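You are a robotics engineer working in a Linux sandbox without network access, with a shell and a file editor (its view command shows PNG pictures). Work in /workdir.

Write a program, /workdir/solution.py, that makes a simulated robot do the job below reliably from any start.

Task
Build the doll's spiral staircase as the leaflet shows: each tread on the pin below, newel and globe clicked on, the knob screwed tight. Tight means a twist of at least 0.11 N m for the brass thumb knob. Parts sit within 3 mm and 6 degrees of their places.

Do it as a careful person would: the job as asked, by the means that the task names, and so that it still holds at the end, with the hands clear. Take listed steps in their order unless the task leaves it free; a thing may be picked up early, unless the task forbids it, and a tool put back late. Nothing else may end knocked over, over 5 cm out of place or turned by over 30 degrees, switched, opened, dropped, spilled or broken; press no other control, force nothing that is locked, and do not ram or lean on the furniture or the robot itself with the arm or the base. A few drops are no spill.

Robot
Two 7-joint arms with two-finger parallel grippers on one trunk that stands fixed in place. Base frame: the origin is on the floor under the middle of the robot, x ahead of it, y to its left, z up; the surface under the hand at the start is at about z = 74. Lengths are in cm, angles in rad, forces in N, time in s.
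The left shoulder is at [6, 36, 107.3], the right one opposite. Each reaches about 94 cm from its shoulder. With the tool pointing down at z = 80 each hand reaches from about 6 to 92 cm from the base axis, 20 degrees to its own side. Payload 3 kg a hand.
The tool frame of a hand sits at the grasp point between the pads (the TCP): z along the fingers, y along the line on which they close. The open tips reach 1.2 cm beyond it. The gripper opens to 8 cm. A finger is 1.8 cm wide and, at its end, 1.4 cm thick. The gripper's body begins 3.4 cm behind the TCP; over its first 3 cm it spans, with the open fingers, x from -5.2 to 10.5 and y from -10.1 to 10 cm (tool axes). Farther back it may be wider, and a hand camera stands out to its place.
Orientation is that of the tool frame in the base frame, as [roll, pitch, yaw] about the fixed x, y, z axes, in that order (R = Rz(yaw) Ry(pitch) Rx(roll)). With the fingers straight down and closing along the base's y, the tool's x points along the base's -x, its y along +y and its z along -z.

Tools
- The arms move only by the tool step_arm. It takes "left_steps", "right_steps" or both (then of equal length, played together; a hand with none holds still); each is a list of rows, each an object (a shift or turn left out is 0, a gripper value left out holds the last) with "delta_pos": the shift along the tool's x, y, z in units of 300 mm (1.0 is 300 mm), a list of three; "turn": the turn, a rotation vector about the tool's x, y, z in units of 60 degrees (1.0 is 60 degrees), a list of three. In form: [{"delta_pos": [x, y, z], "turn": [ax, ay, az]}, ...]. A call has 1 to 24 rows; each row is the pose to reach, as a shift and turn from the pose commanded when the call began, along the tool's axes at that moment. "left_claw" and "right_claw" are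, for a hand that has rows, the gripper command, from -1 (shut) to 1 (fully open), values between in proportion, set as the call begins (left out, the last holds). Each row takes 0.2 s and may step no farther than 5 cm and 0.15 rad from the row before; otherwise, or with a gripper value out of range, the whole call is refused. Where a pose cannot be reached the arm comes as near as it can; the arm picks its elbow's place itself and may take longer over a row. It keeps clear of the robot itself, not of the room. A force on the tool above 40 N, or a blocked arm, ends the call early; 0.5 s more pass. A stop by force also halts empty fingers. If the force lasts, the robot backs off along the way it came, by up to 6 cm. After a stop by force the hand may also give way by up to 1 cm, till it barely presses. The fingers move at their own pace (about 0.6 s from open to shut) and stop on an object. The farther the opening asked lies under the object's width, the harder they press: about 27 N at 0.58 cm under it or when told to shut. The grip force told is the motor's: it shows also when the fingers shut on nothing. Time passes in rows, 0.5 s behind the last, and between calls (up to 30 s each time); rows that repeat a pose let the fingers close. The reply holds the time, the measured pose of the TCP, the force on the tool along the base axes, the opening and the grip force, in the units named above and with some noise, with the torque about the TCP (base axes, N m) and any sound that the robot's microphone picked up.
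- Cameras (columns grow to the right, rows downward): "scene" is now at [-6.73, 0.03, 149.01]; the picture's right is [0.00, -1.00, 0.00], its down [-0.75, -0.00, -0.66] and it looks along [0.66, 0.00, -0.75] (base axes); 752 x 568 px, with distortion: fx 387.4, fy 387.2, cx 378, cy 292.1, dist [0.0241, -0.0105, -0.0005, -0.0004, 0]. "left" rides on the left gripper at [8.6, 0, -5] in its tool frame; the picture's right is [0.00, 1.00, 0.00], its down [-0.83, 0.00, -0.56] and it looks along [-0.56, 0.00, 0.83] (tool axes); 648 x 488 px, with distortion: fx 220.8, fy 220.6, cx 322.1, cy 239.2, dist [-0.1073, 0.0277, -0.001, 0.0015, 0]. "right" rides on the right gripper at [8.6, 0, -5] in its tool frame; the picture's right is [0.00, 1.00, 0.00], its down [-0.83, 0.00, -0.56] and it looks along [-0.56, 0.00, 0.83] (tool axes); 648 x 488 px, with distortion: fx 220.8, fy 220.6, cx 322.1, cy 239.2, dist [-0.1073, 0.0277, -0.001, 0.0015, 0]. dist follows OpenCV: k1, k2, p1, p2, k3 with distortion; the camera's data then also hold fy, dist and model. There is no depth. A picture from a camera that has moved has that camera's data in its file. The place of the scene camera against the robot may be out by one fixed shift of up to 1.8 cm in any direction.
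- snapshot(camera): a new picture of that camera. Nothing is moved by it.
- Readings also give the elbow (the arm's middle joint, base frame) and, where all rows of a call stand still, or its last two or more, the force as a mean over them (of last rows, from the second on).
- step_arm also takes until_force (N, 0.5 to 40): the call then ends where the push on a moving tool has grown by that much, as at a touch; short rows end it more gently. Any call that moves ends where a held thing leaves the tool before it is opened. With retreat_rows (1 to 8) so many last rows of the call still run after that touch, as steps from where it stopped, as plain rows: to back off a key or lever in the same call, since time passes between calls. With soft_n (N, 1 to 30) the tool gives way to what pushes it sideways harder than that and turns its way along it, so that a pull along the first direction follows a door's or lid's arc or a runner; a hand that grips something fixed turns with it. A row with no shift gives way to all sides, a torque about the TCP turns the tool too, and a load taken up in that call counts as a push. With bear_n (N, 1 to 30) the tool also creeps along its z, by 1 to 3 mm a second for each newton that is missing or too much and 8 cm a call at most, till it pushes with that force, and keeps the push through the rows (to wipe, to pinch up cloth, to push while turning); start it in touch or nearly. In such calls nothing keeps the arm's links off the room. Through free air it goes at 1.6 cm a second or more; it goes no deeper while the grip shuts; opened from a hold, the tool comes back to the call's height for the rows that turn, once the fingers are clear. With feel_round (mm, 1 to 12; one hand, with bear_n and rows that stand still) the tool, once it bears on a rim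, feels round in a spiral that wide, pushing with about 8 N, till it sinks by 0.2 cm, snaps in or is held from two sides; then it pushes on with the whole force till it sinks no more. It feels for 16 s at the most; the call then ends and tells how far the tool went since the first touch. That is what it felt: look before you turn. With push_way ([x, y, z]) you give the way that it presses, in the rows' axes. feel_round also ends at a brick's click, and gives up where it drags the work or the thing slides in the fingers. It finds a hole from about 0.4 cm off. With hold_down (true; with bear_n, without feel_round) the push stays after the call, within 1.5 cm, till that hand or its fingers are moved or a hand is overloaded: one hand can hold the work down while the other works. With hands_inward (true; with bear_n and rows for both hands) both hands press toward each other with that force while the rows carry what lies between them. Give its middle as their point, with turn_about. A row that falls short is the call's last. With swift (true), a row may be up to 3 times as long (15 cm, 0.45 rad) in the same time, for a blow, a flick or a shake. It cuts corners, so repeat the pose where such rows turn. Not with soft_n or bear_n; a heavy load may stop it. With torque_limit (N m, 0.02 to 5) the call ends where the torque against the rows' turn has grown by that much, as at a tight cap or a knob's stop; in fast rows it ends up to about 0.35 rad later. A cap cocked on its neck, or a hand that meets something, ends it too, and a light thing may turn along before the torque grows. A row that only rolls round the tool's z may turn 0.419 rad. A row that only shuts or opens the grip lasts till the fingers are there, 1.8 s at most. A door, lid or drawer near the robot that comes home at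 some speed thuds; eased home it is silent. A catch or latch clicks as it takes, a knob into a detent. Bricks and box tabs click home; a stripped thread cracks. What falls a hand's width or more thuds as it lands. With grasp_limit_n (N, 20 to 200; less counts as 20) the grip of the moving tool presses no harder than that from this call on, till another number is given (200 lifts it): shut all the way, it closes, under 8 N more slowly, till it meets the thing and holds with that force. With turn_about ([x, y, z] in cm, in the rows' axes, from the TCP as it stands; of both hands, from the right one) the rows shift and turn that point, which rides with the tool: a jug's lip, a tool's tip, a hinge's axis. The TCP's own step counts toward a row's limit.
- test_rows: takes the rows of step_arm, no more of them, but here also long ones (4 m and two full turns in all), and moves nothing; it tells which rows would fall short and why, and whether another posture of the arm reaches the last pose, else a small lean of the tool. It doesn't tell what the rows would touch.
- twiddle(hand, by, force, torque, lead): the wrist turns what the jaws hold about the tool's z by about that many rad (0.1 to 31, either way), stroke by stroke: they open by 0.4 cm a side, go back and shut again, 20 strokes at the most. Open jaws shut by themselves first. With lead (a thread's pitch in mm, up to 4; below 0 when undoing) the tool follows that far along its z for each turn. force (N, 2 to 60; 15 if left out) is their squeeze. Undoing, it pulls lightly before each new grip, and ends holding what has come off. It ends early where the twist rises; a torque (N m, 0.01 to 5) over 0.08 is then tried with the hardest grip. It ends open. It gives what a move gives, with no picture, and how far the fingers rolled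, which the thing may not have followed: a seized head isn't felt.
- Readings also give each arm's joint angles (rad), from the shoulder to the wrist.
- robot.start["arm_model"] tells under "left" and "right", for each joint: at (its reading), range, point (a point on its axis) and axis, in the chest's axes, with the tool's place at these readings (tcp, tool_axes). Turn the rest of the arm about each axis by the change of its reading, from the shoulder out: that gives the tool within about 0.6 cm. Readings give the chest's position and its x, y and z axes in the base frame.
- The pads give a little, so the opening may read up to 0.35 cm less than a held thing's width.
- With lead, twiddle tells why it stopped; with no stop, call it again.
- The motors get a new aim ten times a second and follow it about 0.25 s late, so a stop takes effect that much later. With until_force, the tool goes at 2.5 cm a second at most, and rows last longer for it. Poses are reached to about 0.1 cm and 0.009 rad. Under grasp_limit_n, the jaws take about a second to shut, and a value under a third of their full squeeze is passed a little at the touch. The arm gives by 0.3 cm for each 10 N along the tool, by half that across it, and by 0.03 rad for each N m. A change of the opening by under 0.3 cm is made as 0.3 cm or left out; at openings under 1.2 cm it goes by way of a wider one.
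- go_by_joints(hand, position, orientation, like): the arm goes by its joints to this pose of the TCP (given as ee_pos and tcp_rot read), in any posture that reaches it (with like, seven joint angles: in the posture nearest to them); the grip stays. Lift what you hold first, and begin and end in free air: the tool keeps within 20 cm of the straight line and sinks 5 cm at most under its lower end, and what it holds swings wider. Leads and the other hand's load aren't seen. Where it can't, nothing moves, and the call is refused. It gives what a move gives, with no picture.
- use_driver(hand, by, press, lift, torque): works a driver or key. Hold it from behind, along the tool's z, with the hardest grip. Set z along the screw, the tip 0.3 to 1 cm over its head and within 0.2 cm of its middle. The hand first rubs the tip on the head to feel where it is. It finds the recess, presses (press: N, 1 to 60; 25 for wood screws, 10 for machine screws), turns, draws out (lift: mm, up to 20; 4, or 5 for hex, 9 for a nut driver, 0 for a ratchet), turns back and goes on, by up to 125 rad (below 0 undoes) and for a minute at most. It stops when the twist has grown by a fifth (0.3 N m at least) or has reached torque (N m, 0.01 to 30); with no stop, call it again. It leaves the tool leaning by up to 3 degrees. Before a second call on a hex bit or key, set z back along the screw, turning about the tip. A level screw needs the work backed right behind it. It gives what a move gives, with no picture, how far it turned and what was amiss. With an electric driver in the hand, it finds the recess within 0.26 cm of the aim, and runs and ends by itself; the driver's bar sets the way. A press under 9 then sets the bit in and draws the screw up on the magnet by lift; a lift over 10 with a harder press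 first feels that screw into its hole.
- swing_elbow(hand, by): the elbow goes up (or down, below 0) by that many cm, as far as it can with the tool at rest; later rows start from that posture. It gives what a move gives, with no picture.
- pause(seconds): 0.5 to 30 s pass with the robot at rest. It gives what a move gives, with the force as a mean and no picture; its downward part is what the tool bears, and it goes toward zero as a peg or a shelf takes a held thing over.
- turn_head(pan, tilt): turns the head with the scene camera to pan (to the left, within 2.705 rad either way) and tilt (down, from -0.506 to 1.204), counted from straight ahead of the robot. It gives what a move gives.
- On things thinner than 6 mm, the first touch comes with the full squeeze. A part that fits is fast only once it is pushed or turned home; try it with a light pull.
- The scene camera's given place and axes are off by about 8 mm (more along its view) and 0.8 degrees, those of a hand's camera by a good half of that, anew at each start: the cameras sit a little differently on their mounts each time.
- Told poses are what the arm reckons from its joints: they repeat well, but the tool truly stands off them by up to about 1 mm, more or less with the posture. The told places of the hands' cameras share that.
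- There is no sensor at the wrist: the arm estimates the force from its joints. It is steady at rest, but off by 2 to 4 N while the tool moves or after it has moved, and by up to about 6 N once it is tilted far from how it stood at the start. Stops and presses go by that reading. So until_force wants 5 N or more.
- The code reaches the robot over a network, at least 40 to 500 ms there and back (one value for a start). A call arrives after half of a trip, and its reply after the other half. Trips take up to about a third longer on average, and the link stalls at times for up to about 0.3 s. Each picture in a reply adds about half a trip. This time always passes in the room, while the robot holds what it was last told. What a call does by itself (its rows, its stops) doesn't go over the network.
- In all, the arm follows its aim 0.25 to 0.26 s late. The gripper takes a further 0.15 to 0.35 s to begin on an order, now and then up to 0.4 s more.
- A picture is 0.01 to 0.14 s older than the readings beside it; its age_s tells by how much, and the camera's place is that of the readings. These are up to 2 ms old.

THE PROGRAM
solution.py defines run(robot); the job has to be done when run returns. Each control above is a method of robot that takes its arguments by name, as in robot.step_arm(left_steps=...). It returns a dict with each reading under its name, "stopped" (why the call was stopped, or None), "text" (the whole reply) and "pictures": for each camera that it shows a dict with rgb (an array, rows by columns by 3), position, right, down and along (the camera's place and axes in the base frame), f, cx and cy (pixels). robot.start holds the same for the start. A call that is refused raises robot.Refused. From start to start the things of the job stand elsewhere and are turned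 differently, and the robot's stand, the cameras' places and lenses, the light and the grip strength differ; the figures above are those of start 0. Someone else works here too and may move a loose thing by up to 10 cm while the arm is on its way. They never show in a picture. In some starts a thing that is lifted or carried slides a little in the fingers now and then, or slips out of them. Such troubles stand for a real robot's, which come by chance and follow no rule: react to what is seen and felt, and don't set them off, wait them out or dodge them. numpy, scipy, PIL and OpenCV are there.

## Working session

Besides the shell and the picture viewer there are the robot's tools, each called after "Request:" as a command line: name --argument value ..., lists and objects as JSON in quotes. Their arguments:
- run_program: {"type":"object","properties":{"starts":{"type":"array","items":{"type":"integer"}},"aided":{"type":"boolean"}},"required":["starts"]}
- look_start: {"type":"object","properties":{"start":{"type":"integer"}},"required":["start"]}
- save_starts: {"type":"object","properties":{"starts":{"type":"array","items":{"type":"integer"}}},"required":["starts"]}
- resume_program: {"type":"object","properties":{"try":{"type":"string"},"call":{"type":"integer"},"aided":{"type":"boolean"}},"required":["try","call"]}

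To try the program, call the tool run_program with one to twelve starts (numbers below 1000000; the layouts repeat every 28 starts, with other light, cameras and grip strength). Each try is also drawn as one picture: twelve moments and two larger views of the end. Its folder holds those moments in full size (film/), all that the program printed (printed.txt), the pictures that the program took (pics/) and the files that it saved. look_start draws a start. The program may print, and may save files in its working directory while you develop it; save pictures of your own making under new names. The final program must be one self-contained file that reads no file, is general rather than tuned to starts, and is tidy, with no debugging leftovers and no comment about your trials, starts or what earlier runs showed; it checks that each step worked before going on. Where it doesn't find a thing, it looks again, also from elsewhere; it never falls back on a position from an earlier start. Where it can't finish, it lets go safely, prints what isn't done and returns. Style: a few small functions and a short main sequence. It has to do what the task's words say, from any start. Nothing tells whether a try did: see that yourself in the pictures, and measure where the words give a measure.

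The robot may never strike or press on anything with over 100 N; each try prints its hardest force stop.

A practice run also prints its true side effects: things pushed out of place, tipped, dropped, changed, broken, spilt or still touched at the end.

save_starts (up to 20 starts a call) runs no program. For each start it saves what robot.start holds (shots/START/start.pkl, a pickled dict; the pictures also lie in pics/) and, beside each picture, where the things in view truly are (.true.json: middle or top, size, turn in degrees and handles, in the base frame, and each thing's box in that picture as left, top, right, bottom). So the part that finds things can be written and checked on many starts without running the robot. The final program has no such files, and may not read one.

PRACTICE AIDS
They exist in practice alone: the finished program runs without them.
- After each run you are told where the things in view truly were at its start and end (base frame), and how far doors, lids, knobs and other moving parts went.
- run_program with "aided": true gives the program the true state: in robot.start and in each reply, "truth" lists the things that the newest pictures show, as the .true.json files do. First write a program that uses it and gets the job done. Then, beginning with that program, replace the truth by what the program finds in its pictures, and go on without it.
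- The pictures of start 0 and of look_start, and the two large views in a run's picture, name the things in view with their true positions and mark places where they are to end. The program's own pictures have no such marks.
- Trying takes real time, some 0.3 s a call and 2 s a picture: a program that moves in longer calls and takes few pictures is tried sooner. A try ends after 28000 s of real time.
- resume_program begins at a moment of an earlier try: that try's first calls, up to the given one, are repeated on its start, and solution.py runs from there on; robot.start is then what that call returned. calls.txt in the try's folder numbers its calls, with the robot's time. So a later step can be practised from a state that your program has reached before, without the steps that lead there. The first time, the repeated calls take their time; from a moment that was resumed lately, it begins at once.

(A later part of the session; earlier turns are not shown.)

```bash
cd /workdir; cat src/p7_room.py src/p7s_search.py
```

```text
# ---------------------------------------------------------------- room to move

TABLE_Z, MAT_HEIGHT = 74.0, 0.9
MAT = np.array([(-21.3, -38.8), (10.35, 38.8)])
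# Middle and half size, in the tool's frame, of the gripper's body, its camera and the wrist.
BODY = [((0, 0, -7.2), (2.0, 10.2, 3.8)), ((0, 0, -9.5), (3.2, 10.2, 1.5)), ((-4.0, 0, -6.6), (1.3, 1.6, 1.8)),
        ((6.4, 0, -6.8), (4.4, 2.0, 2.2)), ((0, 0, -20), (4.6, 4.6, 9)), ((0, -6.5, -14), (3.5, 3.2, 3))]
LINK_RADIUS = 6.0
LEAFLET_WIDTH, LEAFLET_HEIGHT, LEAFLET_LEAN = 42.0, 29.5, 30.0


class Thing:
    """A part, and where it is thought to be."""

    def __init__(self, model, at, placed=False):
        self.model, self.pose, self.placed = model, at, placed

    @property
    def cloud(self):
        return carry(self.pose, self.model.cloud)

    @property
    def middle(self):
        return carry(self.pose, self.model.middle)


def box_corners(boxes):
    signs = np.array(list(itertools.product((-1, 1), repeat=3)))
    return np.concatenate([np.array(middle) + signs * half for middle, half in boxes])


def box_gaps(tools, boxes, points):
    """For each tool pose, the least distance between boxes that ride on it and some points."""
    middles, halves = np.float32(boxes).transpose(1, 0, 2)
    gaps = []
    for at in tools:
        local = np.float32((points - at[:3, 3]) @ at[:3, :3])
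        x, y, z = local.T
        local = local[(np.abs(x - 2.7) < 11.2) & (np.abs(y) < 13.3) & (z < 4.3), None]
        outside = np.maximum(np.abs(local - middles) - halves, 0)
        gaps.append(np.sqrt(np.einsum("ijk,ijk->ij", outside, outside).min(initial=9)))
    return np.array(gaps)


def ride(tools, points):
    """Points of the tool's frame, for each of several tool poses."""
    return points @ tools[:, :3, :3].transpose(0, 2, 1) + tools[:, None, :3, 3]


class Room:
    """The robot, the base of the staircase and the parts around it."""

    def __init__(self, robot):
        self.robot = robot
        self.arms = [Arm(robot, hand) for hand in HANDS]
        self.arms[0].other, self.arms[1].other = self.arms[::-1]
        self.floor, self.leaflet, self.things, self.finished = None, None, [], []
        # Spots on the mat that are not flat.
        self.pegs = np.zeros((0, 3))
        # Scores of grasps worked out so far, and the grasps that have failed in the present step.
        self.known, self.setbacks = {}, []

    def on_floor(self, point):
        return self.floor @ shift(*point)

    def track_floor(self, views, guess=None):
        """Follows the floor, which is loose, with all that is built on it; gives the change."""
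        floor = floor_near(views, self.floor if guess is None else guess)
        change = np.eye(4) if floor is None else floor @ inverse(self.floor)
        self.floor = change @ self.floor
        for thing in self.things:
            thing.pose = change @ thing.pose if thing.placed else thing.pose
        return change

    def among(self, things):
        """The same room with other parts in it."""
        room = copy.copy(self)
        room.things = list(things)
        return room

    def level(self, points, margin=0.0):
        """The height of the table, the mat or the floor under some points, or within a margin round them."""
        flat = carry(inverse(self.floor), points)[..., :2]
        on_mat = np.all((flat > MAT[0] - margin) & (flat < MAT[1] + margin), -1)
        on_floor = np.all(np.abs(flat) < 4 * SQUARE + margin, -1)
        return self.floor[2, 3] - np.where(on_floor, 0, FLOOR_HEIGHT - MAT_HEIGHT * on_mat)

    def wall_gaps(self, points):
        """How far points are from the leaflet behind the floor, the back shelf and the side wall."""
        x, y, z = np.moveaxis(carry(inverse(self.leaflet), points), -1, 0)
        in_front = z * np.sin(np.radians(LEAFLET_LEAN)) - x * np.cos(np.radians(LEAFLET_LEAN))
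        leaflet = np.maximum.reduce([in_front - 1.2, np.abs(y) - LEAFLET_WIDTH / 2 - 2, z - LEAFLET_HEIGHT])
        x, y, _ = np.moveaxis(carry(inverse(self.floor), points), -1, 0)
        return np.minimum.reduce([leaflet, 32 - x, y + 68])

    def lacks(self, model):
        return KIT[model] - sum(thing.model is model for thing in self.things)

    def admit(self, thing):
        """Adds a part that was found, unless the kit has no more of them or its room is taken."""
        shared = [np.mean(cKDTree(other.cloud).query(thing.cloud)[0] < 0.45) for other in self.things]
        if self.lacks(thing.model) and max(shared, default=0) < 0.2:
            self.things.append(thing)

    def fixtures(self):
        """Points on the rod, the ring, the pin and the floor's rim."""
        along = np.linspace(-4, 4, 25)
        rim = np.array([point for a in along for b in (-4, 4) for point in ((a, b, 0), (b, a, 0))]) * [*SQUARE, 0]
        brass = [ROD.cloud + ROD_FOOT, RING.cloud + RING_FOOT, PIN.cloud + NEWEL_FOOT]
        return carry(self.floor, np.concatenate([rim, *brass]))

    def obstacles(self, arm, skip):
        """Points on the base, the parked other hand and all parts but one."""
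        clouds = [self.fixtures(), carry(self.parking(arm.other), box_corners(BODY))]
        return np.concatenate(clouds + [thing.cloud for thing in self.things if thing is not skip])

    def threaded(self, at):
        """How far down the rod a part at some pose is; 0 if it is not on it."""
        x, y, z = (inverse(self.on_floor(ROD_FOOT)) @ at)[:3, 3]
        return max(ROD_LENGTH - z, 0) * (np.hypot(x, y) < 0.7)

    def shoulder_gaps(self, points):
        """How far points are from the foot and the shoulder of either arm."""
        distance = np.min([np.linalg.norm((points - arm.pivots[0])[..., :2], axis=-1) for arm in self.arms], 0)
        return distance - np.interp(points[..., 2] - self.arms[0].pivots[0, 2], (-20, -8, 12, 30), (10, 15, 15, 10))

    def ground_gaps(self, tools, opening):
        """The gap under the hand at tool poses; the fingertips may come much nearer than the rest."""
        tips, body = ride(tools, box_corners(finger_boxes(opening))), ride(tools, box_corners(BODY))
        return np.minimum(8 * (tips[..., 2] - self.level(tips, 0.3) - 0.05).min(1),
                          (body[..., 2] - self.level(body)).min(1))

    def margins(self, arm, tools, opening, grasped=None, with_load=True, joints=None):
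        """The gap round an arm at tool poses, and its reach to spare; the fingers may be near a part to be grasped."""
        tools, boxes = np.array(tools), BODY + finger_boxes(opening)
        points, corners = self.obstacles(arm, arm.load), ride(tools, box_corners(boxes))
        links, spare = arm.limbs(arm.postures(tools) if joints is None else joints, tools)
        tree = cKDTree(points)
        link_gaps = [self.wall_gaps(links), links[..., 2] - TABLE_Z, tree.query(links, distance_upper_bound=12)[0]]
        gaps = [box_gaps(tools, boxes, points), self.ground_gaps(tools, opening), self.wall_gaps(corners).min(1),
                self.shoulder_gaps(corners).min(1), np.min(link_gaps, (0, 2)) - LINK_RADIUS]
        if arm.load and with_load:
            load = ride(tools @ arm.held, arm.load.model.cloud)
            gaps += [self.wall_gaps(load).min(1), tree.query(load, distance_upper_bound=4)[0].min(1)]
        if grasped:
            gaps.append(3 * box_gaps(tools, boxes, grasped.cloud))
        return np.minimum.reduce(gaps), spare

    def reach(self, arm, goal):
        """Takes a hand to a goal, and tells if there was a clear way."""
        return Trip(self, arm, goal).go()

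    def travel(self, arm, goal):
        if not self.reach(arm, goal):
            raise Trouble(f"no clear way for the {arm.hand} arm")

    def parking(self, arm):
        return tool((68, self.floor[1, 3] + 46 * arm.side, TABLE_Z + 34), 180)

    def is_parked(self, arm):
        return apart(arm.pose, self.parking(arm))[0] < 1

    def park(self, arm):
        """Takes a hand out of the way, to its own side; if need be the robot finds the way itself."""
        goal = self.parking(arm)
        if not (self.is_parked(arm) or self.reach(arm, goal)):
            arm.glide(moved(arm.pose, 8 * UP), 1.0, until_force=10)
            if not arm.swing(goal, arm.postures(goal)[0]):
                raise Trouble(f"the {arm.hand} arm cannot get out of the way")


class Trip:
    """A move through free air that ends in the posture with which the goal was planned."""

    def __init__(self, room, arm, goal):
        self.room, self.arm, self.goal = room, arm, goal
        self.posture, self.ends = arm.postures(goal)[0], np.array([arm.pose, goal])
        margins = np.array(room.margins(arm, self.ends, arm.opening, joints=np.array([arm.joints, self.posture])))
        self.end_margins = np.minimum(0.7 * margins, margins - 0.1)

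    def is_clear(self, tools, joints):
        """Whether the arm keeps a gap and some reach to spare; less will do near an end that is itself tight."""
        away = np.linalg.norm(tools[:, None, :2, 3] - self.ends[:, :2, 3], axis=2)
        wanted = np.minimum((self.end_margins[:, None] + 0.15 * away).min(2), [[2.0], [0.2]])
        return np.all(np.array(self.room.margins(self.arm, tools, self.arm.opening, joints=joints)) > wanted)

    def straight(self, joints, start, end):
        """The posture at the end of a straight move, if that is clear."""
        distance, angle = apart(start, end)
        if max(distance, angle) < 0.2:
            return joints
        path = np.array(line(start, end, np.linspace(0, 1, int(distance / 2.5 + angle / 12) + 3)[1:]))
        trail = self.arm.track(joints, path)
        return trail[-1] if self.is_clear(path, trail) else None

    def suits(self, joints, wanted):
        """Whether a posture is near enough to another; with the upper arm upright, joints 1 and 3 act as one."""
        if joints is None:
            return False
        off = joints - wanted
        off[[0, 2]] = off[0] + off[2], off[0] * np.sin(wanted[1])
        return np.abs(off).max() < 0.15 + 0.1 * np.clip(self.end_margins[0, 1], 0, 2)

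    def swings(self, joints, wanted):
        """Postures a short swing apart that lead to another without sagging; none if that way is not clear."""
        arm = self.arm
        stops = np.linspace(joints, wanted, int(np.abs(wanted - joints).max() / 1.3) + 2)
        tools = arm.forward(stops)[0]
        tools[:, 2, 3] = np.maximum(tools[:, 2, 3], np.linspace(*tools[[0, -1], 2, 3], len(stops)))
        stops = np.array([arm.track(stop, [at, at])[-1] for stop, at in zip(stops, tools)])
        trail = np.concatenate([np.linspace(a, b, int(np.abs(b - a).sum() / 0.2) + 3)[1:]
                                for a, b in zip(stops, stops[1:])])
        return stops[1:] if self.is_clear(arm.forward(trail)[0], trail) else stops[:0]

    def crossings(self):
        """Poses over the hand and over the goal between which to cross, the low and direct ones first."""
        arm, goal = self.arm, self.goal
        hanging = 1 + goal[2, 3] - carry(goal @ arm.held, arm.load.model.cloud)[:, 2].min() if arm.load else 3.0
        home = arm.pivots[0] + [45, 0, 0]
        for height in np.arange(max(self.ends[:, 2, 3].min(), TABLE_Z + 10 + hanging), TABLE_Z + 50, 4):
            for pull in (0, 0.2, 0.6):
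                yield [moved(end, pull * (home - end[:3, 3]) * [1, 1, 0] + max(height - end[2, 3], 0) * UP)
                       for end in (arm.pose, goal)]

    def go(self):
        """Moves straight, or else up, across and down; across by the joints where a line would wind the arm."""
        arm, goal = self.arm, self.goal
        if self.suits(self.straight(arm.joints, arm.pose, goal), self.posture):
            arm.run(goal)
            return True
        for over_hand, over_goal in self.crossings():
            risen = self.straight(arm.joints, arm.pose, over_hand)
            poised = None if risen is None else self.straight(self.posture, goal, over_goal)
            if poised is None:
                continue
            if self.suits(self.straight(risen, over_hand, over_goal), poised):
                arm.run(over_hand, over_goal, goal)
                return True
            stops = self.swings(risen, poised)
            if len(stops):
                arm.run(over_hand)
                if all(map(arm.swing, [*arm.forward(stops)[0][:-1], over_goal], stops)):
                    arm.run(goal)
                    return True
        return False
# ---------------------------------------------------------------- finding the loose parts

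CELL, LAYER, LAYERS, BORDER = 0.3, 0.5, 14, 22
SEARCHED = ((-26, 22), (-54, 54))
LEVEL = ((0.4, 0.4, 0.05), (FIXED, FIXED, 0.15))
KIT = {LANDING: 1, TREAD: 11, TOPIARY: 1, NEWEL: 1, KNOB: 1, GLOBE: 1, COLLAR: 1}
LEANS = {TOPIARY: (0, 90), NEWEL: (0, 90), KNOB: (0, 90, 135, 40), GLOBE: (0, 90), COLLAR: (0, 90, 45)}


def resting(model, at):
    """A part turned as at some pose, set down with its middle over the origin."""
    return moved(at, -np.r_[carry(at, model.middle)[:2], carry(at, model.points)[:, 2].min()])


def rests(model):
    """The ways in which a part can rest."""
    if model.round:
        return [resting(model, about("y", angle)) for angle in LEANS[model]]
    hull, downs = ConvexHull(model.points).equations, [-UP]
    depths = -(hull[:, :3] @ model.cloud.mean(0) + hull[:, 3])
    for normal, depth in zip(hull[:, :3], depths):
        if depth <= depths[hull[:, :3] @ normal > 0.95].min() and max(downs @ normal) < 0.95:
            downs.append(normal)
    return [resting(model, pose(axes=turn_onto(down, -UP))) for down in downs]


def attitudes(model):
    """Each rest of a part, turned every way."""
    return [about("z", angle) @ rest for rest in rests(model)
            for angle in range(0, 360, 15 if not model.round else 30 if lean(rest) > 1 else 360)]


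def unhidden(view):
    """A mask of the pixels that the hand itself leaves free."""
    rows, cols = view.rgb.shape[:2]
    coarse = np.mgrid[4:cols:8, 4:rows:8].T
    clear = in_sight(view, view.eye + 30 * view.rays(coarse)).reshape(coarse.shape[:2])
    return cv2.resize(cv2.erode(np.float32(clear), None), (cols, rows))


def unexplained(view, things):
    """A mask of the pixels that show neither the hand nor any of some parts."""
    mask = unhidden(view)
    for pixels in (view.project(carry(thing.pose, corners)) for thing in things for corners, _ in thing.model.pieces):
        if view.inside(pixels).any():
            cv2.fillConvexPoly(mask, cv2.convexHull(np.int32(pixels)), 0)
    return cv2.erode(mask, None)


def find_leaflet(room, views):
    """The middle of the leaflet's foot. The pictures agree on its print only where its face really is."""
    def details(view):
        light = np.log(view.rgb.mean(2) + 20)
        fine, coarse = (cv2.GaussianBlur(light, (0, 0), blur) for blur in (1.5, 5))
        return np.tanh(5 * (fine - coarse)) * unhidden(view)

    images, step, found = list(map(details, views)), 0.5, []
    for x, yaw in itertools.product(np.arange(11, 21, 0.6), range(-14, 15, 2)):
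        foot = room.floor @ shift(x, 0, -FLOOR_HEIGHT) @ about("z", yaw)
        face = foot @ about("y", LEAFLET_LEAN - 90) @ shift(x=15)
        flat = np.array([plan_view(view, image, face, (14, 42), step) for view, image in zip(views, images)])
        agreed = (flat.sum(0) ** 2 - (flat ** 2).sum(0)).sum(0)
        spans = np.convolve(agreed, np.ones(int(LEAFLET_WIDTH / step) + 3), "same")
        found.append((spans.max(), foot @ shift(y=step * spans.argmax() - 42)))
    return max(found, key=lambda entry: entry[0])[1]


def colour_volume(room, views):
    """Ground cells, and for each colour how much the layers of cells over them look like it, known parts aside."""
    x, y = np.meshgrid(*(np.arange(*span, CELL) for span in SEARCHED), indexing="ij")
    ground = carry(room.floor, np.stack([x, y, 0 * x], -1))
    ground[..., 2] = room.level(ground)
    cells = np.concatenate([ground + (layer + 0.5) * LAYER * UP for layer in range(LAYERS)])
    sums, total = dict.fromkeys(COLOURS, 0.0), 1e-5
    for view in views:
        pixels = view.project(cells)
        weight = sample(unexplained(view, room.things), pixels) / np.float32(np.sum((cells - view.eye) ** 2, -1))
        total = total + weight
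        sums = {colour: sums[colour] + weight * sample(likeness(view.smooth, colour), pixels) for colour in COLOURS}
    known = cKDTree(np.concatenate([room.fixtures()] + [thing.cloud for thing in room.things]))
    free = known.query(cells, distance_upper_bound=1.2)[0] > 1.2
    volume = {colour: (free * sums[colour] / total).reshape(LAYERS, *x.shape) for colour in COLOURS}
    # Beside the mat a part may also stick out at the mat's height.
    beside = ground[..., 2] < ground[..., 2].min() + 0.1
    for values in volume.values():
        values[:-2] = np.maximum(values[:-2], values[2:] * beside)
    margins = [(0, 0), (BORDER, BORDER), (BORDER, BORDER)]
    return ground, {colour: np.pad(values, margins, "edge") for colour, values in volume.items()}


def resemblance(volume, model, attitude):
    """For each ground cell, how much more of the part's colours show within it than around it."""
    scores, shares = [], []
    for colour, inner in model.bulk.items():
        inner = carry(attitude, inner)
        around = (inner[:, None] + polar(0.9, np.arange(0, 360, 45))).reshape(-1, 3)
        around = thinned(around[cKDTree(inner[:, :2]).query(around[:, :2])[0] > 0.75], 0.9)
        rows, cols = np.array(volume[colour].shape[1:]) - 2 * BORDER
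        means = []
        for points in (inner, around):
            layers = np.clip(points[:, 2] // LAYER, 0, LAYERS - 1).astype(int)
            corners = np.clip(np.rint(points[:, :2] / CELL).astype(int) + BORDER, 0, 2 * BORDER)
            means.append(sum(volume[colour][layer, row:row + rows, col:col + cols]
                             for layer, (row, col) in zip(layers, corners)) / len(points))
        scores.append(means[0] - means[1])
        shares.append(len(inner))
    return np.average(scores, 0, shares)


def grounded(room, model, at):
    """A pose set down on the ground and, where it overhangs a step, also tipped over that."""
    cloud = carry(at, model.cloud)
    foot = cloud[cloud[:, 2] < cloud[:, 2].min() + 0.3]
    centre, levels = foot.mean(0), room.level(foot)
    slope = np.linalg.lstsq((foot - centre)[:, :2], levels - levels.mean(), rcond=0.1)[0]
    for tip in [np.zeros(3), np.cross([*slope, 0], UP)][:1 + (np.ptp(levels) > 0)]:
        tipped = pose(centre, turn(tip)) @ pose(-centre) @ at
        cloud = carry(tipped, model.cloud)
        yield moved(tipped, (room.level(cloud) - cloud[:, 2]).max() * UP)


def candidates(room, ground, volume, model, ways):
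    """Likely spots for a part, the likeliest first, each with its score and some rough poses."""
    scores = np.float32([resemblance(volume, model, way) for way in ways])
    best = scores.max(0) * (room.wall_gaps(ground) > 0)
    leans = np.round([lean(way) for way in ways])
    while best.max() > 0.1:
        distance = np.linalg.norm(ground - ground[np.unravel_index(best.argmax(), best.shape)], axis=2)
        near = distance < 2.6
        local = scores[:, near]
        ranked = np.argsort(-local.max(1))[:len(ways) if model.round else 16]
        chosen = [k for angle in np.unique(leans) for k in ranked[leans[ranked] == angle][:4]]
        rough = [pose(ground[near][local[k].argmax()], room.floor[:3, :3]) @ ways[k] for k in chosen]
        yield best.max(), [at for guess in rough for at in grounded(room, model, guess)]
        best[distance < (2.6 if model.round else 4.5)] = 0


def best_of(views, model, guesses, reaches):
    return max([fit(views, model, guess, (0.8, 0.3), reaches) for guess in guesses], key=lambda found: found[1])


def best_attitude(views, model, at):
    """Which way a small part lies. Its outline hardly tells, so each edge of a hole or a tip counts."""
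    def evidence(weights):
        return np.sum(weights - 0.3)

    centre = model.cloud.mean(0)
    turns = [about("z", facing) @ about("y", angle) for angle in range(0, 181, 30)
             for facing in range(0, 360, 30 if angle % 180 else 360)]
    found = [fit(views, model, pose(carry(at, centre)) @ turned @ pose(-centre), (0.5, 0.3 if lean(turned) else FIXED),
                 (6, 4, 3, 2), evidence) for turned in turns]
    best, _ = max(found, key=lambda entry: entry[1] + 4 * len(views) * (lean(entry[0]) < 1))
    # The collar is alike at both ends; the globe and the knob cannot rest on their tops.
    if best[:3, 2] @ (UP + 0.5 * at[:3, 2]) < 0 if model is COLLAR else lean(best) > (120 if model is GLOBE else 155):
        best = best @ pose(2 * centre) @ about("x", 180)
    return aligned(at, best)


def best_fit(room, views, model, guesses):
    """The best outline fit from several rough poses; a part that stands flat is set level."""
    middle = carry(guesses[0], model.middle[None])
    views = [view for view in views if in_sight(view, middle)[0]]
    views = sorted(views, key=lambda view: np.linalg.norm(view.eye - middle))[:7]
    at, quality = best_of(views[:4], model, guesses, WIDE[1:5])
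    if model in SMALL and quality > GOOD_FIT / 2:
        at = best_attitude(views[:5], model, at)
    # The balusters can also match one place too far round.
    angles = (0,) if model.round else (-7, 0, 7)
    at, quality = best_of(views, model, [at @ about("z", angle) for angle in angles], WIDE[2:])
    flat, *overhanging = grounded(room, model, pose(at[:3, 3]) @ about("z", heading(at)))
    if lean(at) < (5 if overhanging else 20) and apart(at, flat)[0] < 0.6:
        return fit(views, model, flat, LEVEL, WIDE[2:])
    return at, quality


def identify(room, views, model, guesses):
    """The part near some rough poses and how well it fits. A tread's outline also suits a part of the landing."""
    at, quality = best_fit(room, views, model, guesses)
    if not model.round and quality > GOOD_FIT - 0.06:
        other, way = (LANDING, -1) if model is TREAD else (TREAD, 1)
        other_at, rival = best_fit(room, views, other, [at @ about("z", way * angle) for angle in (0, 14, 28)])
        if rival > quality:
            return Thing(other, other_at), rival
    return Thing(model, at), quality


def find_parts(room, views):
    """Adds to the room's things the parts of the kit that it lacks, as far as the views show them."""
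    for fallen in (False, False, True):
        if not any(map(room.lacks, KIT)):
            return
        offers, (ground, volume) = [], colour_volume(room, views)
        for model in filter(room.lacks, KIT):
            ways = [way for way in attitudes(model) if fallen or model.round or lean(way) < 1]
            spots = candidates(room, ground, volume, model, ways)
            for score, guesses in itertools.islice(spots, room.lacks(model) + (7 if fallen else 3)):
                thing, quality = identify(room, views, model, guesses)
                offers += [(quality + score / 2, thing)] * int(quality > GOOD_FIT)
        for _, thing in sorted(offers, key=lambda offer: -offer[0]):
            room.admit(thing)


# Where the hand cameras look from, in the floor's frame and mirrored for the right hand: x, y, z, facing, tilt.
LOOKOUTS = [(-25, 38, 24, 180, 0), (-12, 38, 24, 180, 0), (-2, 32, 24, 180, 0), (-12, 19, 24, 180, 0),
            (-25, 19, 24, 180, 0), (-28, 2, 22, 180, 0), (-18, 4, 21, 170, 0), (-18, 0, 34, 180, 25),
            (-6, 18, 34, 110, 30), (-2, 21, 21, 95, 5)]
MORE_LOOKOUTS = [(-30, 48, 22, 170, 10), (-16, 50, 22, 170, 10), (-3, 46, 22, 170, 0), (2, 36, 22, 110, 15),
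                 (-14, 30, 22, 150, 25), (-22, 26, 20, 120, 25), (-24, 8, 19, 180, 20), (-8, 10, 34, 180, 15)]


def survey(room, lookouts):
    """Pictures from those lookouts that each hand can reach."""
    views = []
    for arm in room.arms:
        room.park(arm.other)
        arm.grip(8)
        for x, y, z, facing, tilt in lookouts:
            goal = room.floor @ tool((x, arm.side * y, z), arm.side * facing, tilt) @ shift(*-CAMERA)
            if np.min(room.margins(arm, [goal], 8)) > 2.5 and room.reach(arm, goal):
                views.append(arm.view())
    return views


def take_stock(room, views, place=None):
    """Finds all the loose parts anew; one may be on its way into a place."""
    for more in ([], MORE_LOOKOUTS):
        views = views + survey(room, more) if more else views
        room.things = [thing for thing in room.things if thing.placed]
        if place:
            at, quality = best_fit(room, views, place.model, place.on_the_way())
            if quality > GOOD_FIT + 0.05 and np.linalg.norm((at - place.pose)[:2, 3]) < 0.6:
                room.admit(Thing(place.model, at))
        find_parts(room, views)
        if not any(map(room.lacks, KIT)):
            break


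def look_again(room, place):
    """Finds the floor and the loose parts anew."""
    views = survey(room, LOOKOUTS)
    if floor_near(views, room.floor) is None:
        room.track_floor(views, max((spot_floor(view, TABLE_Z) for view in views), key=lambda found: found[0])[1])
    room.track_floor(views)
    take_stock(room, views, place)


def find_floor(room):
    """Draws the hands back and finds the floor roughly, turning the head if need be."""
    for arm in room.arms:
        raised = moved(arm.pose, max(TABLE_Z + 34 - arm.pose[2, 3], 0) * UP)
        arm.run(raised, tool((52, 42 * arm.side, TABLE_Z + 34), 180))
    for pan in (0.0, 0.5, -0.5):
        room.robot.turn_head(pan=pan, tilt=0.85)
        score, floor = spot_floor(View(room.robot.snapshot(camera="scene")["pictures"]["scene"]), TABLE_Z)
        if score > 0.3:
            return floor
    raise Trouble("the chequered floor is not in sight")


def get_bearings(room):
    """Finds the floor, calibrates the hand cameras on it, and finds the leaflet and the parts."""
    room.floor = find_floor(room)
    # Until it is measured, the leaflet is taken to stand right behind the floor.
    room.leaflet = room.on_floor((11, 0, -FLOOR_HEIGHT))
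    views = survey(room, LOOKOUTS)
    try:
        room.floor, mounts = calibrate(views, TABLE_Z)
    except Trouble:
        views += survey(room, MORE_LOOKOUTS)
        room.floor, mounts = calibrate(views, TABLE_Z)
    for arm in room.arms:
        own = [view for view in views if view.hand == arm.hand]
        arm.mount, arm.cast = mounts[arm.hand], colour_cast(own, room.floor)
        for view in own:
            view.balance(arm.cast)
    room.leaflet = find_leaflet(room, views)
    take_stock(room, views)
    # The newel comes standing on a peg.
    room.pegs = np.reshape([thing.pose[:3, 3] for thing in room.things if thing.model is NEWEL], (-1, 3))
```

```bash
cd /workdir; cat dev/st.py; ls -la runs/037_start131/ ; ls -la runs/037_start130/ | head -40; dmesg 2>/dev/null | tail
```

```text
import sys;sys.path.insert(0,'/workdir/dev')
from notes import *
NAMES={m.name:m for m in KIT}
class R: pass
import os
LEAF=pickle.load(open('/workdir/dev/leaf.pkl','rb')) if os.path.exists('/workdir/dev/leaf.pkl') else {}
def state(run,call=None):
    fs=sorted(glob.glob(rundir(run)+'/state*.pkl'));f=fs[-1] if call is None else rundir(run)+'/state%03d.pkl'%call if call>=0 else fs[0]
    st=pickle.load(open(f,'rb'));r=R();r.start=dict(pickle.load(open('/workdir/shots/0/start.pkl','rb')),arm_model=st['model']);room=Room(r);room.floor=st['floor']
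    room.leaflet=st['leaflet'] if 'leaflet' in st else LEAF.get(int(run.split('start')[1])%28,room.on_floor((12,0,-2.3)))
    for a,(m,c) in zip(room.arms,st['arms']): a.mount,a.cast=m,c;a.pose=room.parking(a)
    room.things=[Thing(NAMES[n],p,pl) for n,p,pl in st['things']]
    room.finished=[Thing(p.model,p.pose) for p in places(room)]
    return room
def show(p): return f'{p.score:.1f}{p.arm.hand[0]}{p.grasp.tilt}'+dict(hub='h',railing='R',board='B',top='T').get(p.grasp.kind,'') if p else 'NONE'
total 1496
drwxr-xr-x   4 agent agent    4096 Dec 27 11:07 .
drwxr-xr-x 101 agent agent    4096 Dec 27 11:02 ..
-rw-r--r--   1 agent agent     899 Jan  1  1970 calls.txt
drwxr-xr-x   2 agent agent    4096 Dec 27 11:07 film
-rw-r--r--   1 agent agent 1381598 Jan  1  1970 film.png
-rw-r--r--   1 agent agent    6555 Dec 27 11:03 joints.txt
drwxr-xr-x   2 agent agent    4096 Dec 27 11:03 pics
-rw-r--r--   1 agent agent       0 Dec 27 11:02 printed.txt
-rw-r--r--   1 agent agent  101962 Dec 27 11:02 solution.py
-rw-r--r--   1 agent agent   14299 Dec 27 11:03 views.pkl
total 2392
drwxr-xr-x   4 agent agent    4096 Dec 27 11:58 .
drwxr-xr-x 101 agent agent    4096 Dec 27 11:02 ..
-rw-r--r--   1 agent agent   15509 Jan  1  1970 calls.txt
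drwxr-xr-x   2 agent agent    4096 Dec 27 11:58 film
-rw-r--r--   1 agent agent 1341533 Jan  1  1970 film.png
-rw-r--r--   1 agent agent  129012 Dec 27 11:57 joints.txt
-rw-r--r--   1 agent agent    2037 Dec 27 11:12 note001.pkl
-rw-r--r--   1 agent agent    2718 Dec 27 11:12 note002.pkl
-rw-r--r--   1 agent agent    1429 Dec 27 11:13 note003.pkl
-rw-r--r--   1 agent agent    1360 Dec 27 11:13 note004.pkl
-rw-r--r--   1 agent agent    1429 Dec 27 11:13 note005.pkl
-rw-r--r--   1 agent agent    2037 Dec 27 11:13 note006.pkl
-rw-r--r--   1 agent agent    2035 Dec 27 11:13 note007.pkl
-rw-r--r--   1 agent agent    2716 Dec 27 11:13 note008.pkl
-rw-r--r--   1 agent agent    2109 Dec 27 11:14 note009.pkl
-rw-r--r--   1 agent agent    2041 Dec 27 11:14 note010.pkl
-rw-r--r--   1 agent agent    1427 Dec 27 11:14 note011.pkl
-rw-r--r--   1 agent agent    3398 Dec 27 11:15 note012.pkl
-rw-r--r--   1 agent agent    3398 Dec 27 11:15 note013.pkl
-rw-r--r--   1 agent agent    4079 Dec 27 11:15 note014.pkl
-rw-r--r--   1 agent agent    2110 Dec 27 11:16 note015.pkl
-rw-r--r--   1 agent agent    2044 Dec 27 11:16 note016.pkl
-rw-r--r--   1 agent agent    1428 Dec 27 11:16 note017.pkl
-rw-r--r--   1 agent agent    1354 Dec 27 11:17 note018.pkl
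-rw-r--r--   1 agent agent    2036 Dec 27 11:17 note019.pkl
-rw-r--r--   1 agent agent    1428 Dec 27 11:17 note020.pkl
-rw-r--r--   1 agent agent    2036 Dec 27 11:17 note021.pkl
-rw-r--r--   1 agent agent    1354 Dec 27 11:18 note022.pkl
-rw-r--r--   1 agent agent    2036 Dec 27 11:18 note023.pkl
-rw-r--r--   1 agent agent    2110 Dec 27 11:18 note024.pkl
-rw-r--r--   1 agent agent    2042 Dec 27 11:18 note025.pkl
-rw-r--r--   1 agent agent    1428 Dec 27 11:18 note026.pkl
-rw-r--r--   1 agent agent    1428 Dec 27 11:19 note027.pkl
-rw-r--r--   1 agent agent    2036 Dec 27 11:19 note028.pkl
-rw-r--r--   1 agent agent    1354 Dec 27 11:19 note029.pkl
-rw-r--r--   1 agent agent    2036 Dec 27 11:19 note030.pkl
-rw-r--r--   1 agent agent    2110 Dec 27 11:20 note031.pkl
-rw-r--r--   1 agent agent    2042 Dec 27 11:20 note032.pkl
-rw-r--r--   1 agent agent    1428 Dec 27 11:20 note033.pkl
```

```bash
cd /workdir; cat src/p1_geometry.py src/p2_view.py src/p5_fit.py
```

```text
"""Builds the doll's spiral staircase in the order of its leaflet.

Lengths are in cm. A pose is a 4 x 4 matrix in the robot's base frame. The
chequered floor calibrates the hand cameras; every part is then found by fitting
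a model of its outline to pictures, on the table, in the hand and in its place.
"""
import contextlib
import copy
import itertools

import cv2
import numpy as np
from scipy.optimize import least_squares
from scipy.spatial import ConvexHull, cKDTree
from scipy.spatial.transform import Rotation

UP = np.array([0.0, 0.0, 1.0])
HANDS = ("left", "right")


class Trouble(Exception):
    """A step did not work out."""


# ---------------------------------------------------------------- geometry

def unit(v):
    v = np.asarray(v, float)
    return v / np.maximum(np.linalg.norm(v, axis=-1, keepdims=True), 1e-12)


def pose(at=(0, 0, 0), axes=np.eye(3)):
    matrix = np.eye(4)
    matrix[:3, :3], matrix[:3, 3] = axes, at
    return matrix


def turn(vector):
    return Rotation.from_rotvec(vector).as_matrix()


def turn_vector(axes):
    return Rotation.from_matrix(axes).as_rotvec()


def about(axis, degrees):
    """The pose that turns about the x, y or z axis."""
    return pose(axes=turn(np.radians(degrees) * np.eye(3)["xyz".index(axis)]))


def shift(x=0.0, y=0.0, z=0.0):
    return pose((x, y, z))


def inverse(matrix):
    return pose(-matrix[:3, :3].T @ matrix[:3, 3], matrix[:3, :3].T)


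def carry(matrix, points):
    return np.asarray(points, float) @ matrix[:3, :3].T + matrix[:3, 3]


def polar(radius, degrees, z=0.0):
    angle = np.radians(degrees)
    return np.stack(np.broadcast_arrays(radius * np.cos(angle), radius * np.sin(angle), z), -1)


def heading(matrix):
    return np.degrees(np.arctan2(matrix[1, 0], matrix[0, 0]))


def lean(matrix):
    return np.degrees(np.arccos(np.clip(matrix[2, 2], -1, 1)))


def wrap(degrees):
    return (degrees + 180) % 360 - 180


def apart(a, b):
    """Distance and angle (degrees) between two poses."""
    angle = np.linalg.norm(turn_vector(a[:3, :3].T @ b[:3, :3]))
    return np.linalg.norm(a[:3, 3] - b[:3, 3]), np.degrees(angle)


def moved(matrix, by):
    return pose(matrix[:3, 3] + by, matrix[:3, :3])


def turn_onto(old, new):
    """The least turn that takes one direction to another."""
    return Rotation.align_vectors([new], [old])[0].as_matrix()


def aligned(matrix, other):
    """A pose at the place and along the z axis of another, turned as little as can be."""
    return pose(other[:3, 3], turn_onto(matrix[:3, 2], other[:3, 2]) @ matrix[:3, :3])


def tool(at, facing, tilt=0.0):
    """A tool pointing down, its camera toward `facing` and raised by `tilt` degrees."""
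    return pose(at) @ about("z", facing) @ about("y", -tilt) @ about("x", 180)


# ---------------------------------------------------------------- pictures

CAMERA = np.array([8.6, 0, -5])


class View:
    """A picture, its camera and the pose of the hand that took it."""

    def __init__(self, picture, hand=None, tool_pose=None, opening=8.0):
        self.rgb = np.asarray(picture["rgb"], np.float32)
        self.hand, self.tool, self.opening = hand, tool_pose, opening
        self.focus = np.array([picture["f"], picture.get("fy", picture["f"])])
        self.centre = np.array([picture["cx"], picture["cy"]])
        self.dist = np.array(picture.get("dist", np.zeros(5)), float)
        u, _, vt = np.linalg.svd(np.c_[picture["right"], picture["down"], picture["along"]])
        self.told = self.camera = pose(carry(tool_pose, CAMERA) if hand else picture["position"], u @ vt)

    def correct(self, mount):
        """Applies the error of the camera's mount: a shift and a turn."""
        self.camera = self.told @ pose(mount[:3], turn(mount[3:]))
        return self

    def balance(self, cast):
        """Takes the camera's colour cast out of a lightly smoothed copy."""
        self.smooth = cv2.GaussianBlur(self.rgb / np.float32(cast), (0, 0), 0.6)
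        return self

    def from_tool(self, frame=np.eye(4)):
        """The same view in a frame that rides on its tool, where a held part stands still."""
        view = copy.copy(self)
        view.camera, view.tool = inverse(self.tool @ frame) @ self.camera, inverse(frame)
        return view

    @property
    def eye(self):
        return self.camera[:3, 3]

    def project(self, points):
        local = (np.asarray(points, float) - self.eye) @ self.camera[:3, :3]
        depth = np.maximum(local[..., 2], 0.3)
        x, y = np.clip(local[..., 0] / depth, -3, 3), np.clip(local[..., 1] / depth, -3, 3)
        k1, k2, p1, p2, k3 = self.dist
        r = x * x + y * y
        gain = 1 + r * (k1 + r * (k2 + r * k3))
        bent = (x * gain + 2 * p1 * x * y + p2 * (r + 2 * x * x),
                y * gain + 2 * p2 * x * y + p1 * (r + 2 * y * y))
        return np.stack(bent, -1) * self.focus + self.centre

    def rays(self, pixels):
        flat = ((np.asarray(pixels, float) - self.centre) / self.focus).reshape(-1, 1, 2)
        xy = cv2.undistortPointsIter(flat, np.eye(3), self.dist, None, None, (3, 30, 1e-9))
        return unit(np.c_[xy[:, 0], np.ones(len(xy))] @ self.camera[:3, :3].T)

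    def on_level(self, pixels, z):
        rays = self.rays(pixels)
        return self.eye + rays * (z - self.eye[2]) / np.minimum(rays[:, 2:], -1e-3)

    def inside(self, pixels, margin=0):
        size = np.array(self.rgb.shape[1::-1]) - 1
        return np.all((pixels >= margin) & (pixels <= size - margin), -1)


def sample(image, pixels):
    """Values of an image at a 2-d array of places; 0 outside it."""
    return cv2.remap(image, pixels.astype(np.float32), None, cv2.INTER_LINEAR)


def plan_view(view, image, frame, half, step):
    """An image laid flat on the x-y plane of a frame; rows run along its x."""
    x, y = np.meshgrid(*(np.arange(-h, h + step / 2, step) for h in half), indexing="ij")
    return sample(image, view.project(carry(frame, np.stack([x, y, 0 * x], -1))))


# ---------------------------------------------------------------- fitting a model to pictures

FIXED, WIDE, GOOD_FIT = 1e-4, (8, 6, 4, 3, 2, 2), 0.26


def likeness(rgb, colour):
    """How much white-balanced pixels look like a colour, from 0 to 1."""
    mean, spread = COLOURS[colour]
    logs = np.log(rgb + 3)
    red, blue = logs[..., 0] - logs[..., 1], logs[..., 2] - logs[..., 1]
    return np.exp(-0.5 * (((red - mean[0]) / spread[0]) ** 2 + ((blue - mean[1]) / spread[1]) ** 2))


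def finger_boxes(opening):
    """Middle and half size, in the tool's frame, of each finger's tip and root."""
    return [box for side in (-1, 1) for box in (((0, side * (opening / 2 + 0.7), 0.1), (0.95, 0.7, 1.1)),
                                                ((0, side * (opening / 2 + 1.8), -2.3), (1.05, 1.2, 1.3)))]


def in_sight(view, points):
    """Which points lie in the picture and are not hidden by the hand that took it."""
    seen = view.inside(view.project(points), 4)
    to_tool = inverse(view.tool)
    eye = carry(to_tool, view.eye)
    slope = 1 / (carry(to_tool, points) - eye + 1e-9)
    fingers = [] if view.opening is None else finger_boxes(view.opening)
    for middle, half in fingers + [((0, 0, -13.4), (2.0, 30, 10))]:
        faces = [(np.array(middle) + sign * (np.array(half) + 0.12) - eye) * slope for sign in (-1, 1)]
        enters, leaves = np.minimum(*faces).max(-1), np.maximum(*faces).min(-1)
        seen &= (enters > leaves) | (enters > 1) | (leaves < 0)
    return seen


def outline(view, model, at):
    """Points on the model's visible colour edges, their outward directions and their colours."""
    zoom, spacing = 3, 1.5
    pixels = [view.project(carry(at, corners)) for corners, _ in model.pieces]
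    low = np.concatenate(pixels).min(0) - 3
    size = np.minimum(np.concatenate(pixels).max(0) + 3 - low, 500)
    canvas = np.zeros(np.ceil(size[::-1] * zoom).astype(int), np.uint8)
    points, normals, inks = [], [], []
    order = range(len(pixels)) if carry(inverse(at), view.eye)[2] > 0 else reversed(range(len(pixels)))
    for index in order:
        (corners, colour), flat = model.pieces[index], pixels[index]
        ink = list(COLOURS).index(colour) + 1
        hull = cv2.convexHull(np.float32(flat), returnPoints=False)[:, 0]
        cv2.fillConvexPoly(canvas, np.int32((flat[hull] - low) * zoom * 8), ink, shift=3)
        following = np.roll(hull, -1)
        sides = flat[following] - flat[hull]
        ends = np.cumsum(np.linalg.norm(sides, axis=1))
        along = np.arange(0.5, min(ends[-1], 1500), spacing)
        side = np.searchsorted(ends, along)
        back = ((ends[side] - along) / np.linalg.norm(sides[side], axis=1))[:, None]
        points.append(corners[following[side]] * (1 - back) + corners[hull[side]] * back)
        normals.append(unit(sides[side] @ [[0, -1], [1, 0]]))
        inks.append(np.full(len(side), ink))
    points, normals, inks = (np.concatenate(a) for a in (points, normals, inks))
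    spots = view.project(carry(at, points))

    def ink_at(offset):
        cols, rows = np.rint((spots + offset * normals - low) * zoom).astype(int).T
        return canvas[np.clip(rows, 0, len(canvas) - 1), np.clip(cols, 0, canvas.shape[1] - 1)]

    keep = (ink_at(-0.7) == inks) & (ink_at(0.7) != inks) & (ink_at(1.6) != inks)
    keep &= in_sight(view, carry(at, points))
    return points[keep], normals[keep], inks[keep] - 1


def edges(view, spots, normals, colours, reach):
    """How far out from each spot the edge of its colour lies, in pixels, and how clear it is."""
    offsets = np.arange(-reach - 3, reach + 3.1, 0.5)
    strips = sample(view.smooth, spots[:, None] + offsets[:, None] * normals[:, None])
    tones = strips @ np.float32([[0.25, 0.7, 0.4], [0.25, 0, -0.8], [0.25, -0.7, 0.4]])
    change = np.gradient(tones, 0.5, axis=1)
    slope = np.linalg.norm(change, axis=2) / (0.5 * tones[..., 0] + 25)

    def out(values, pixels):
        return np.roll(values, -int(2 * pixels), 1)[:, 6:-6]

    middle, offsets = out(slope, 0), offsets[6:-6]
    score = (middle >= out(slope, -0.5)) * (middle > out(slope, 0.5)) * np.tanh(middle / 0.15)
    for index in np.unique(colours):
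        name, rows = list(COLOURS)[index], colours == index
        fits, darker = likeness(strips[rows], name), out(change[rows, :, 0], 0) > 0
        # A bright background bleeds into a dark part and a glossy rim mirrors it: their colours are read farther in.
        within = np.maximum.reduce([out(fits, -1), out(fits, -1.5), out(fits, -3) * (darker | (name == "yellow"))])
        score[rows] *= (0.1 + 0.9 * within) * (darker if name in HOLES else 1 - 0.6 * out(fits, 1.5))
        score[rows] *= np.where(darker | (name != "mahogany"), 1, 0.5)
    best = (score * np.exp(-0.5 * (offsets / reach) ** 2)).argmax(1)
    rows = np.arange(len(spots))
    before, peak, after = (slope[rows, best + k] for k in (5, 6, 7))
    fine = np.clip(0.25 * (after - before) / np.maximum(2 * peak - before - after, 1e-6), -0.25, 0.25)
    return offsets[best] + fine, score[rows, best]


def nudged(at, model, change):
    """A pose shifted and turned about the model's middle."""
    middle = carry(at, model.middle)
    axes = turn(change[3:]) @ at[:3, :3]
    return pose(middle + change[:3] - axes @ model.middle, axes)


def fit(views, model, guess, slack=(1.0, 0.3), reaches=(5, 4, 3, 2, 2), tally=np.mean):
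    """The pose near a guess at which a model's outline suits the views, and how well (0 to 1).

    `slack` is how far the guess may be off, in cm and rad: one value each, or three.
    """
    stiffness = np.diag(np.concatenate([np.broadcast_to(s, 3) for s in slack]) ** -2.0)
    at, quality = guess, 0.0
    for reach in reaches:
        effects, gaps, weights = [], [], []
        for view in views:
            points, normals, colours = outline(view, model, at)
            if len(points) < 8:
                continue
            spots = view.project(carry(at, points))
            gap, weight = edges(view, spots, normals, colours, reach)
            shifted = [view.project(carry(nudged(at, model, 1e-3 * way), points)) for way in np.eye(6)]
            effects.append(np.sum((shifted - spots) * normals, 2).T * 1e3)
            gaps.append(gap)
            weights.append(weight)
        if not gaps:
            return guess, 0.0
        effect, gap, weight = (np.concatenate(a) for a in (effects, gaps, weights))
        drift = np.r_[carry(at, model.middle) - carry(guess, model.middle), turn_vector(at[:3, :3] @ guess[:3, :3].T)]
        change = np.zeros(6)
        for tolerance in np.geomspace(0.7 * reach, 0.3 * reach, 5):
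            trust = weight / (1 + ((gap - effect @ change) / tolerance) ** 2) ** 2 / reach
            change = np.linalg.solve(effect.T * trust @ effect + stiffness, effect.T * trust @ gap - stiffness @ drift)
        at = nudged(at, model, change)
        quality = tally(weight / (1 + (gap - effect @ change) ** 4))
    return at, quality
```

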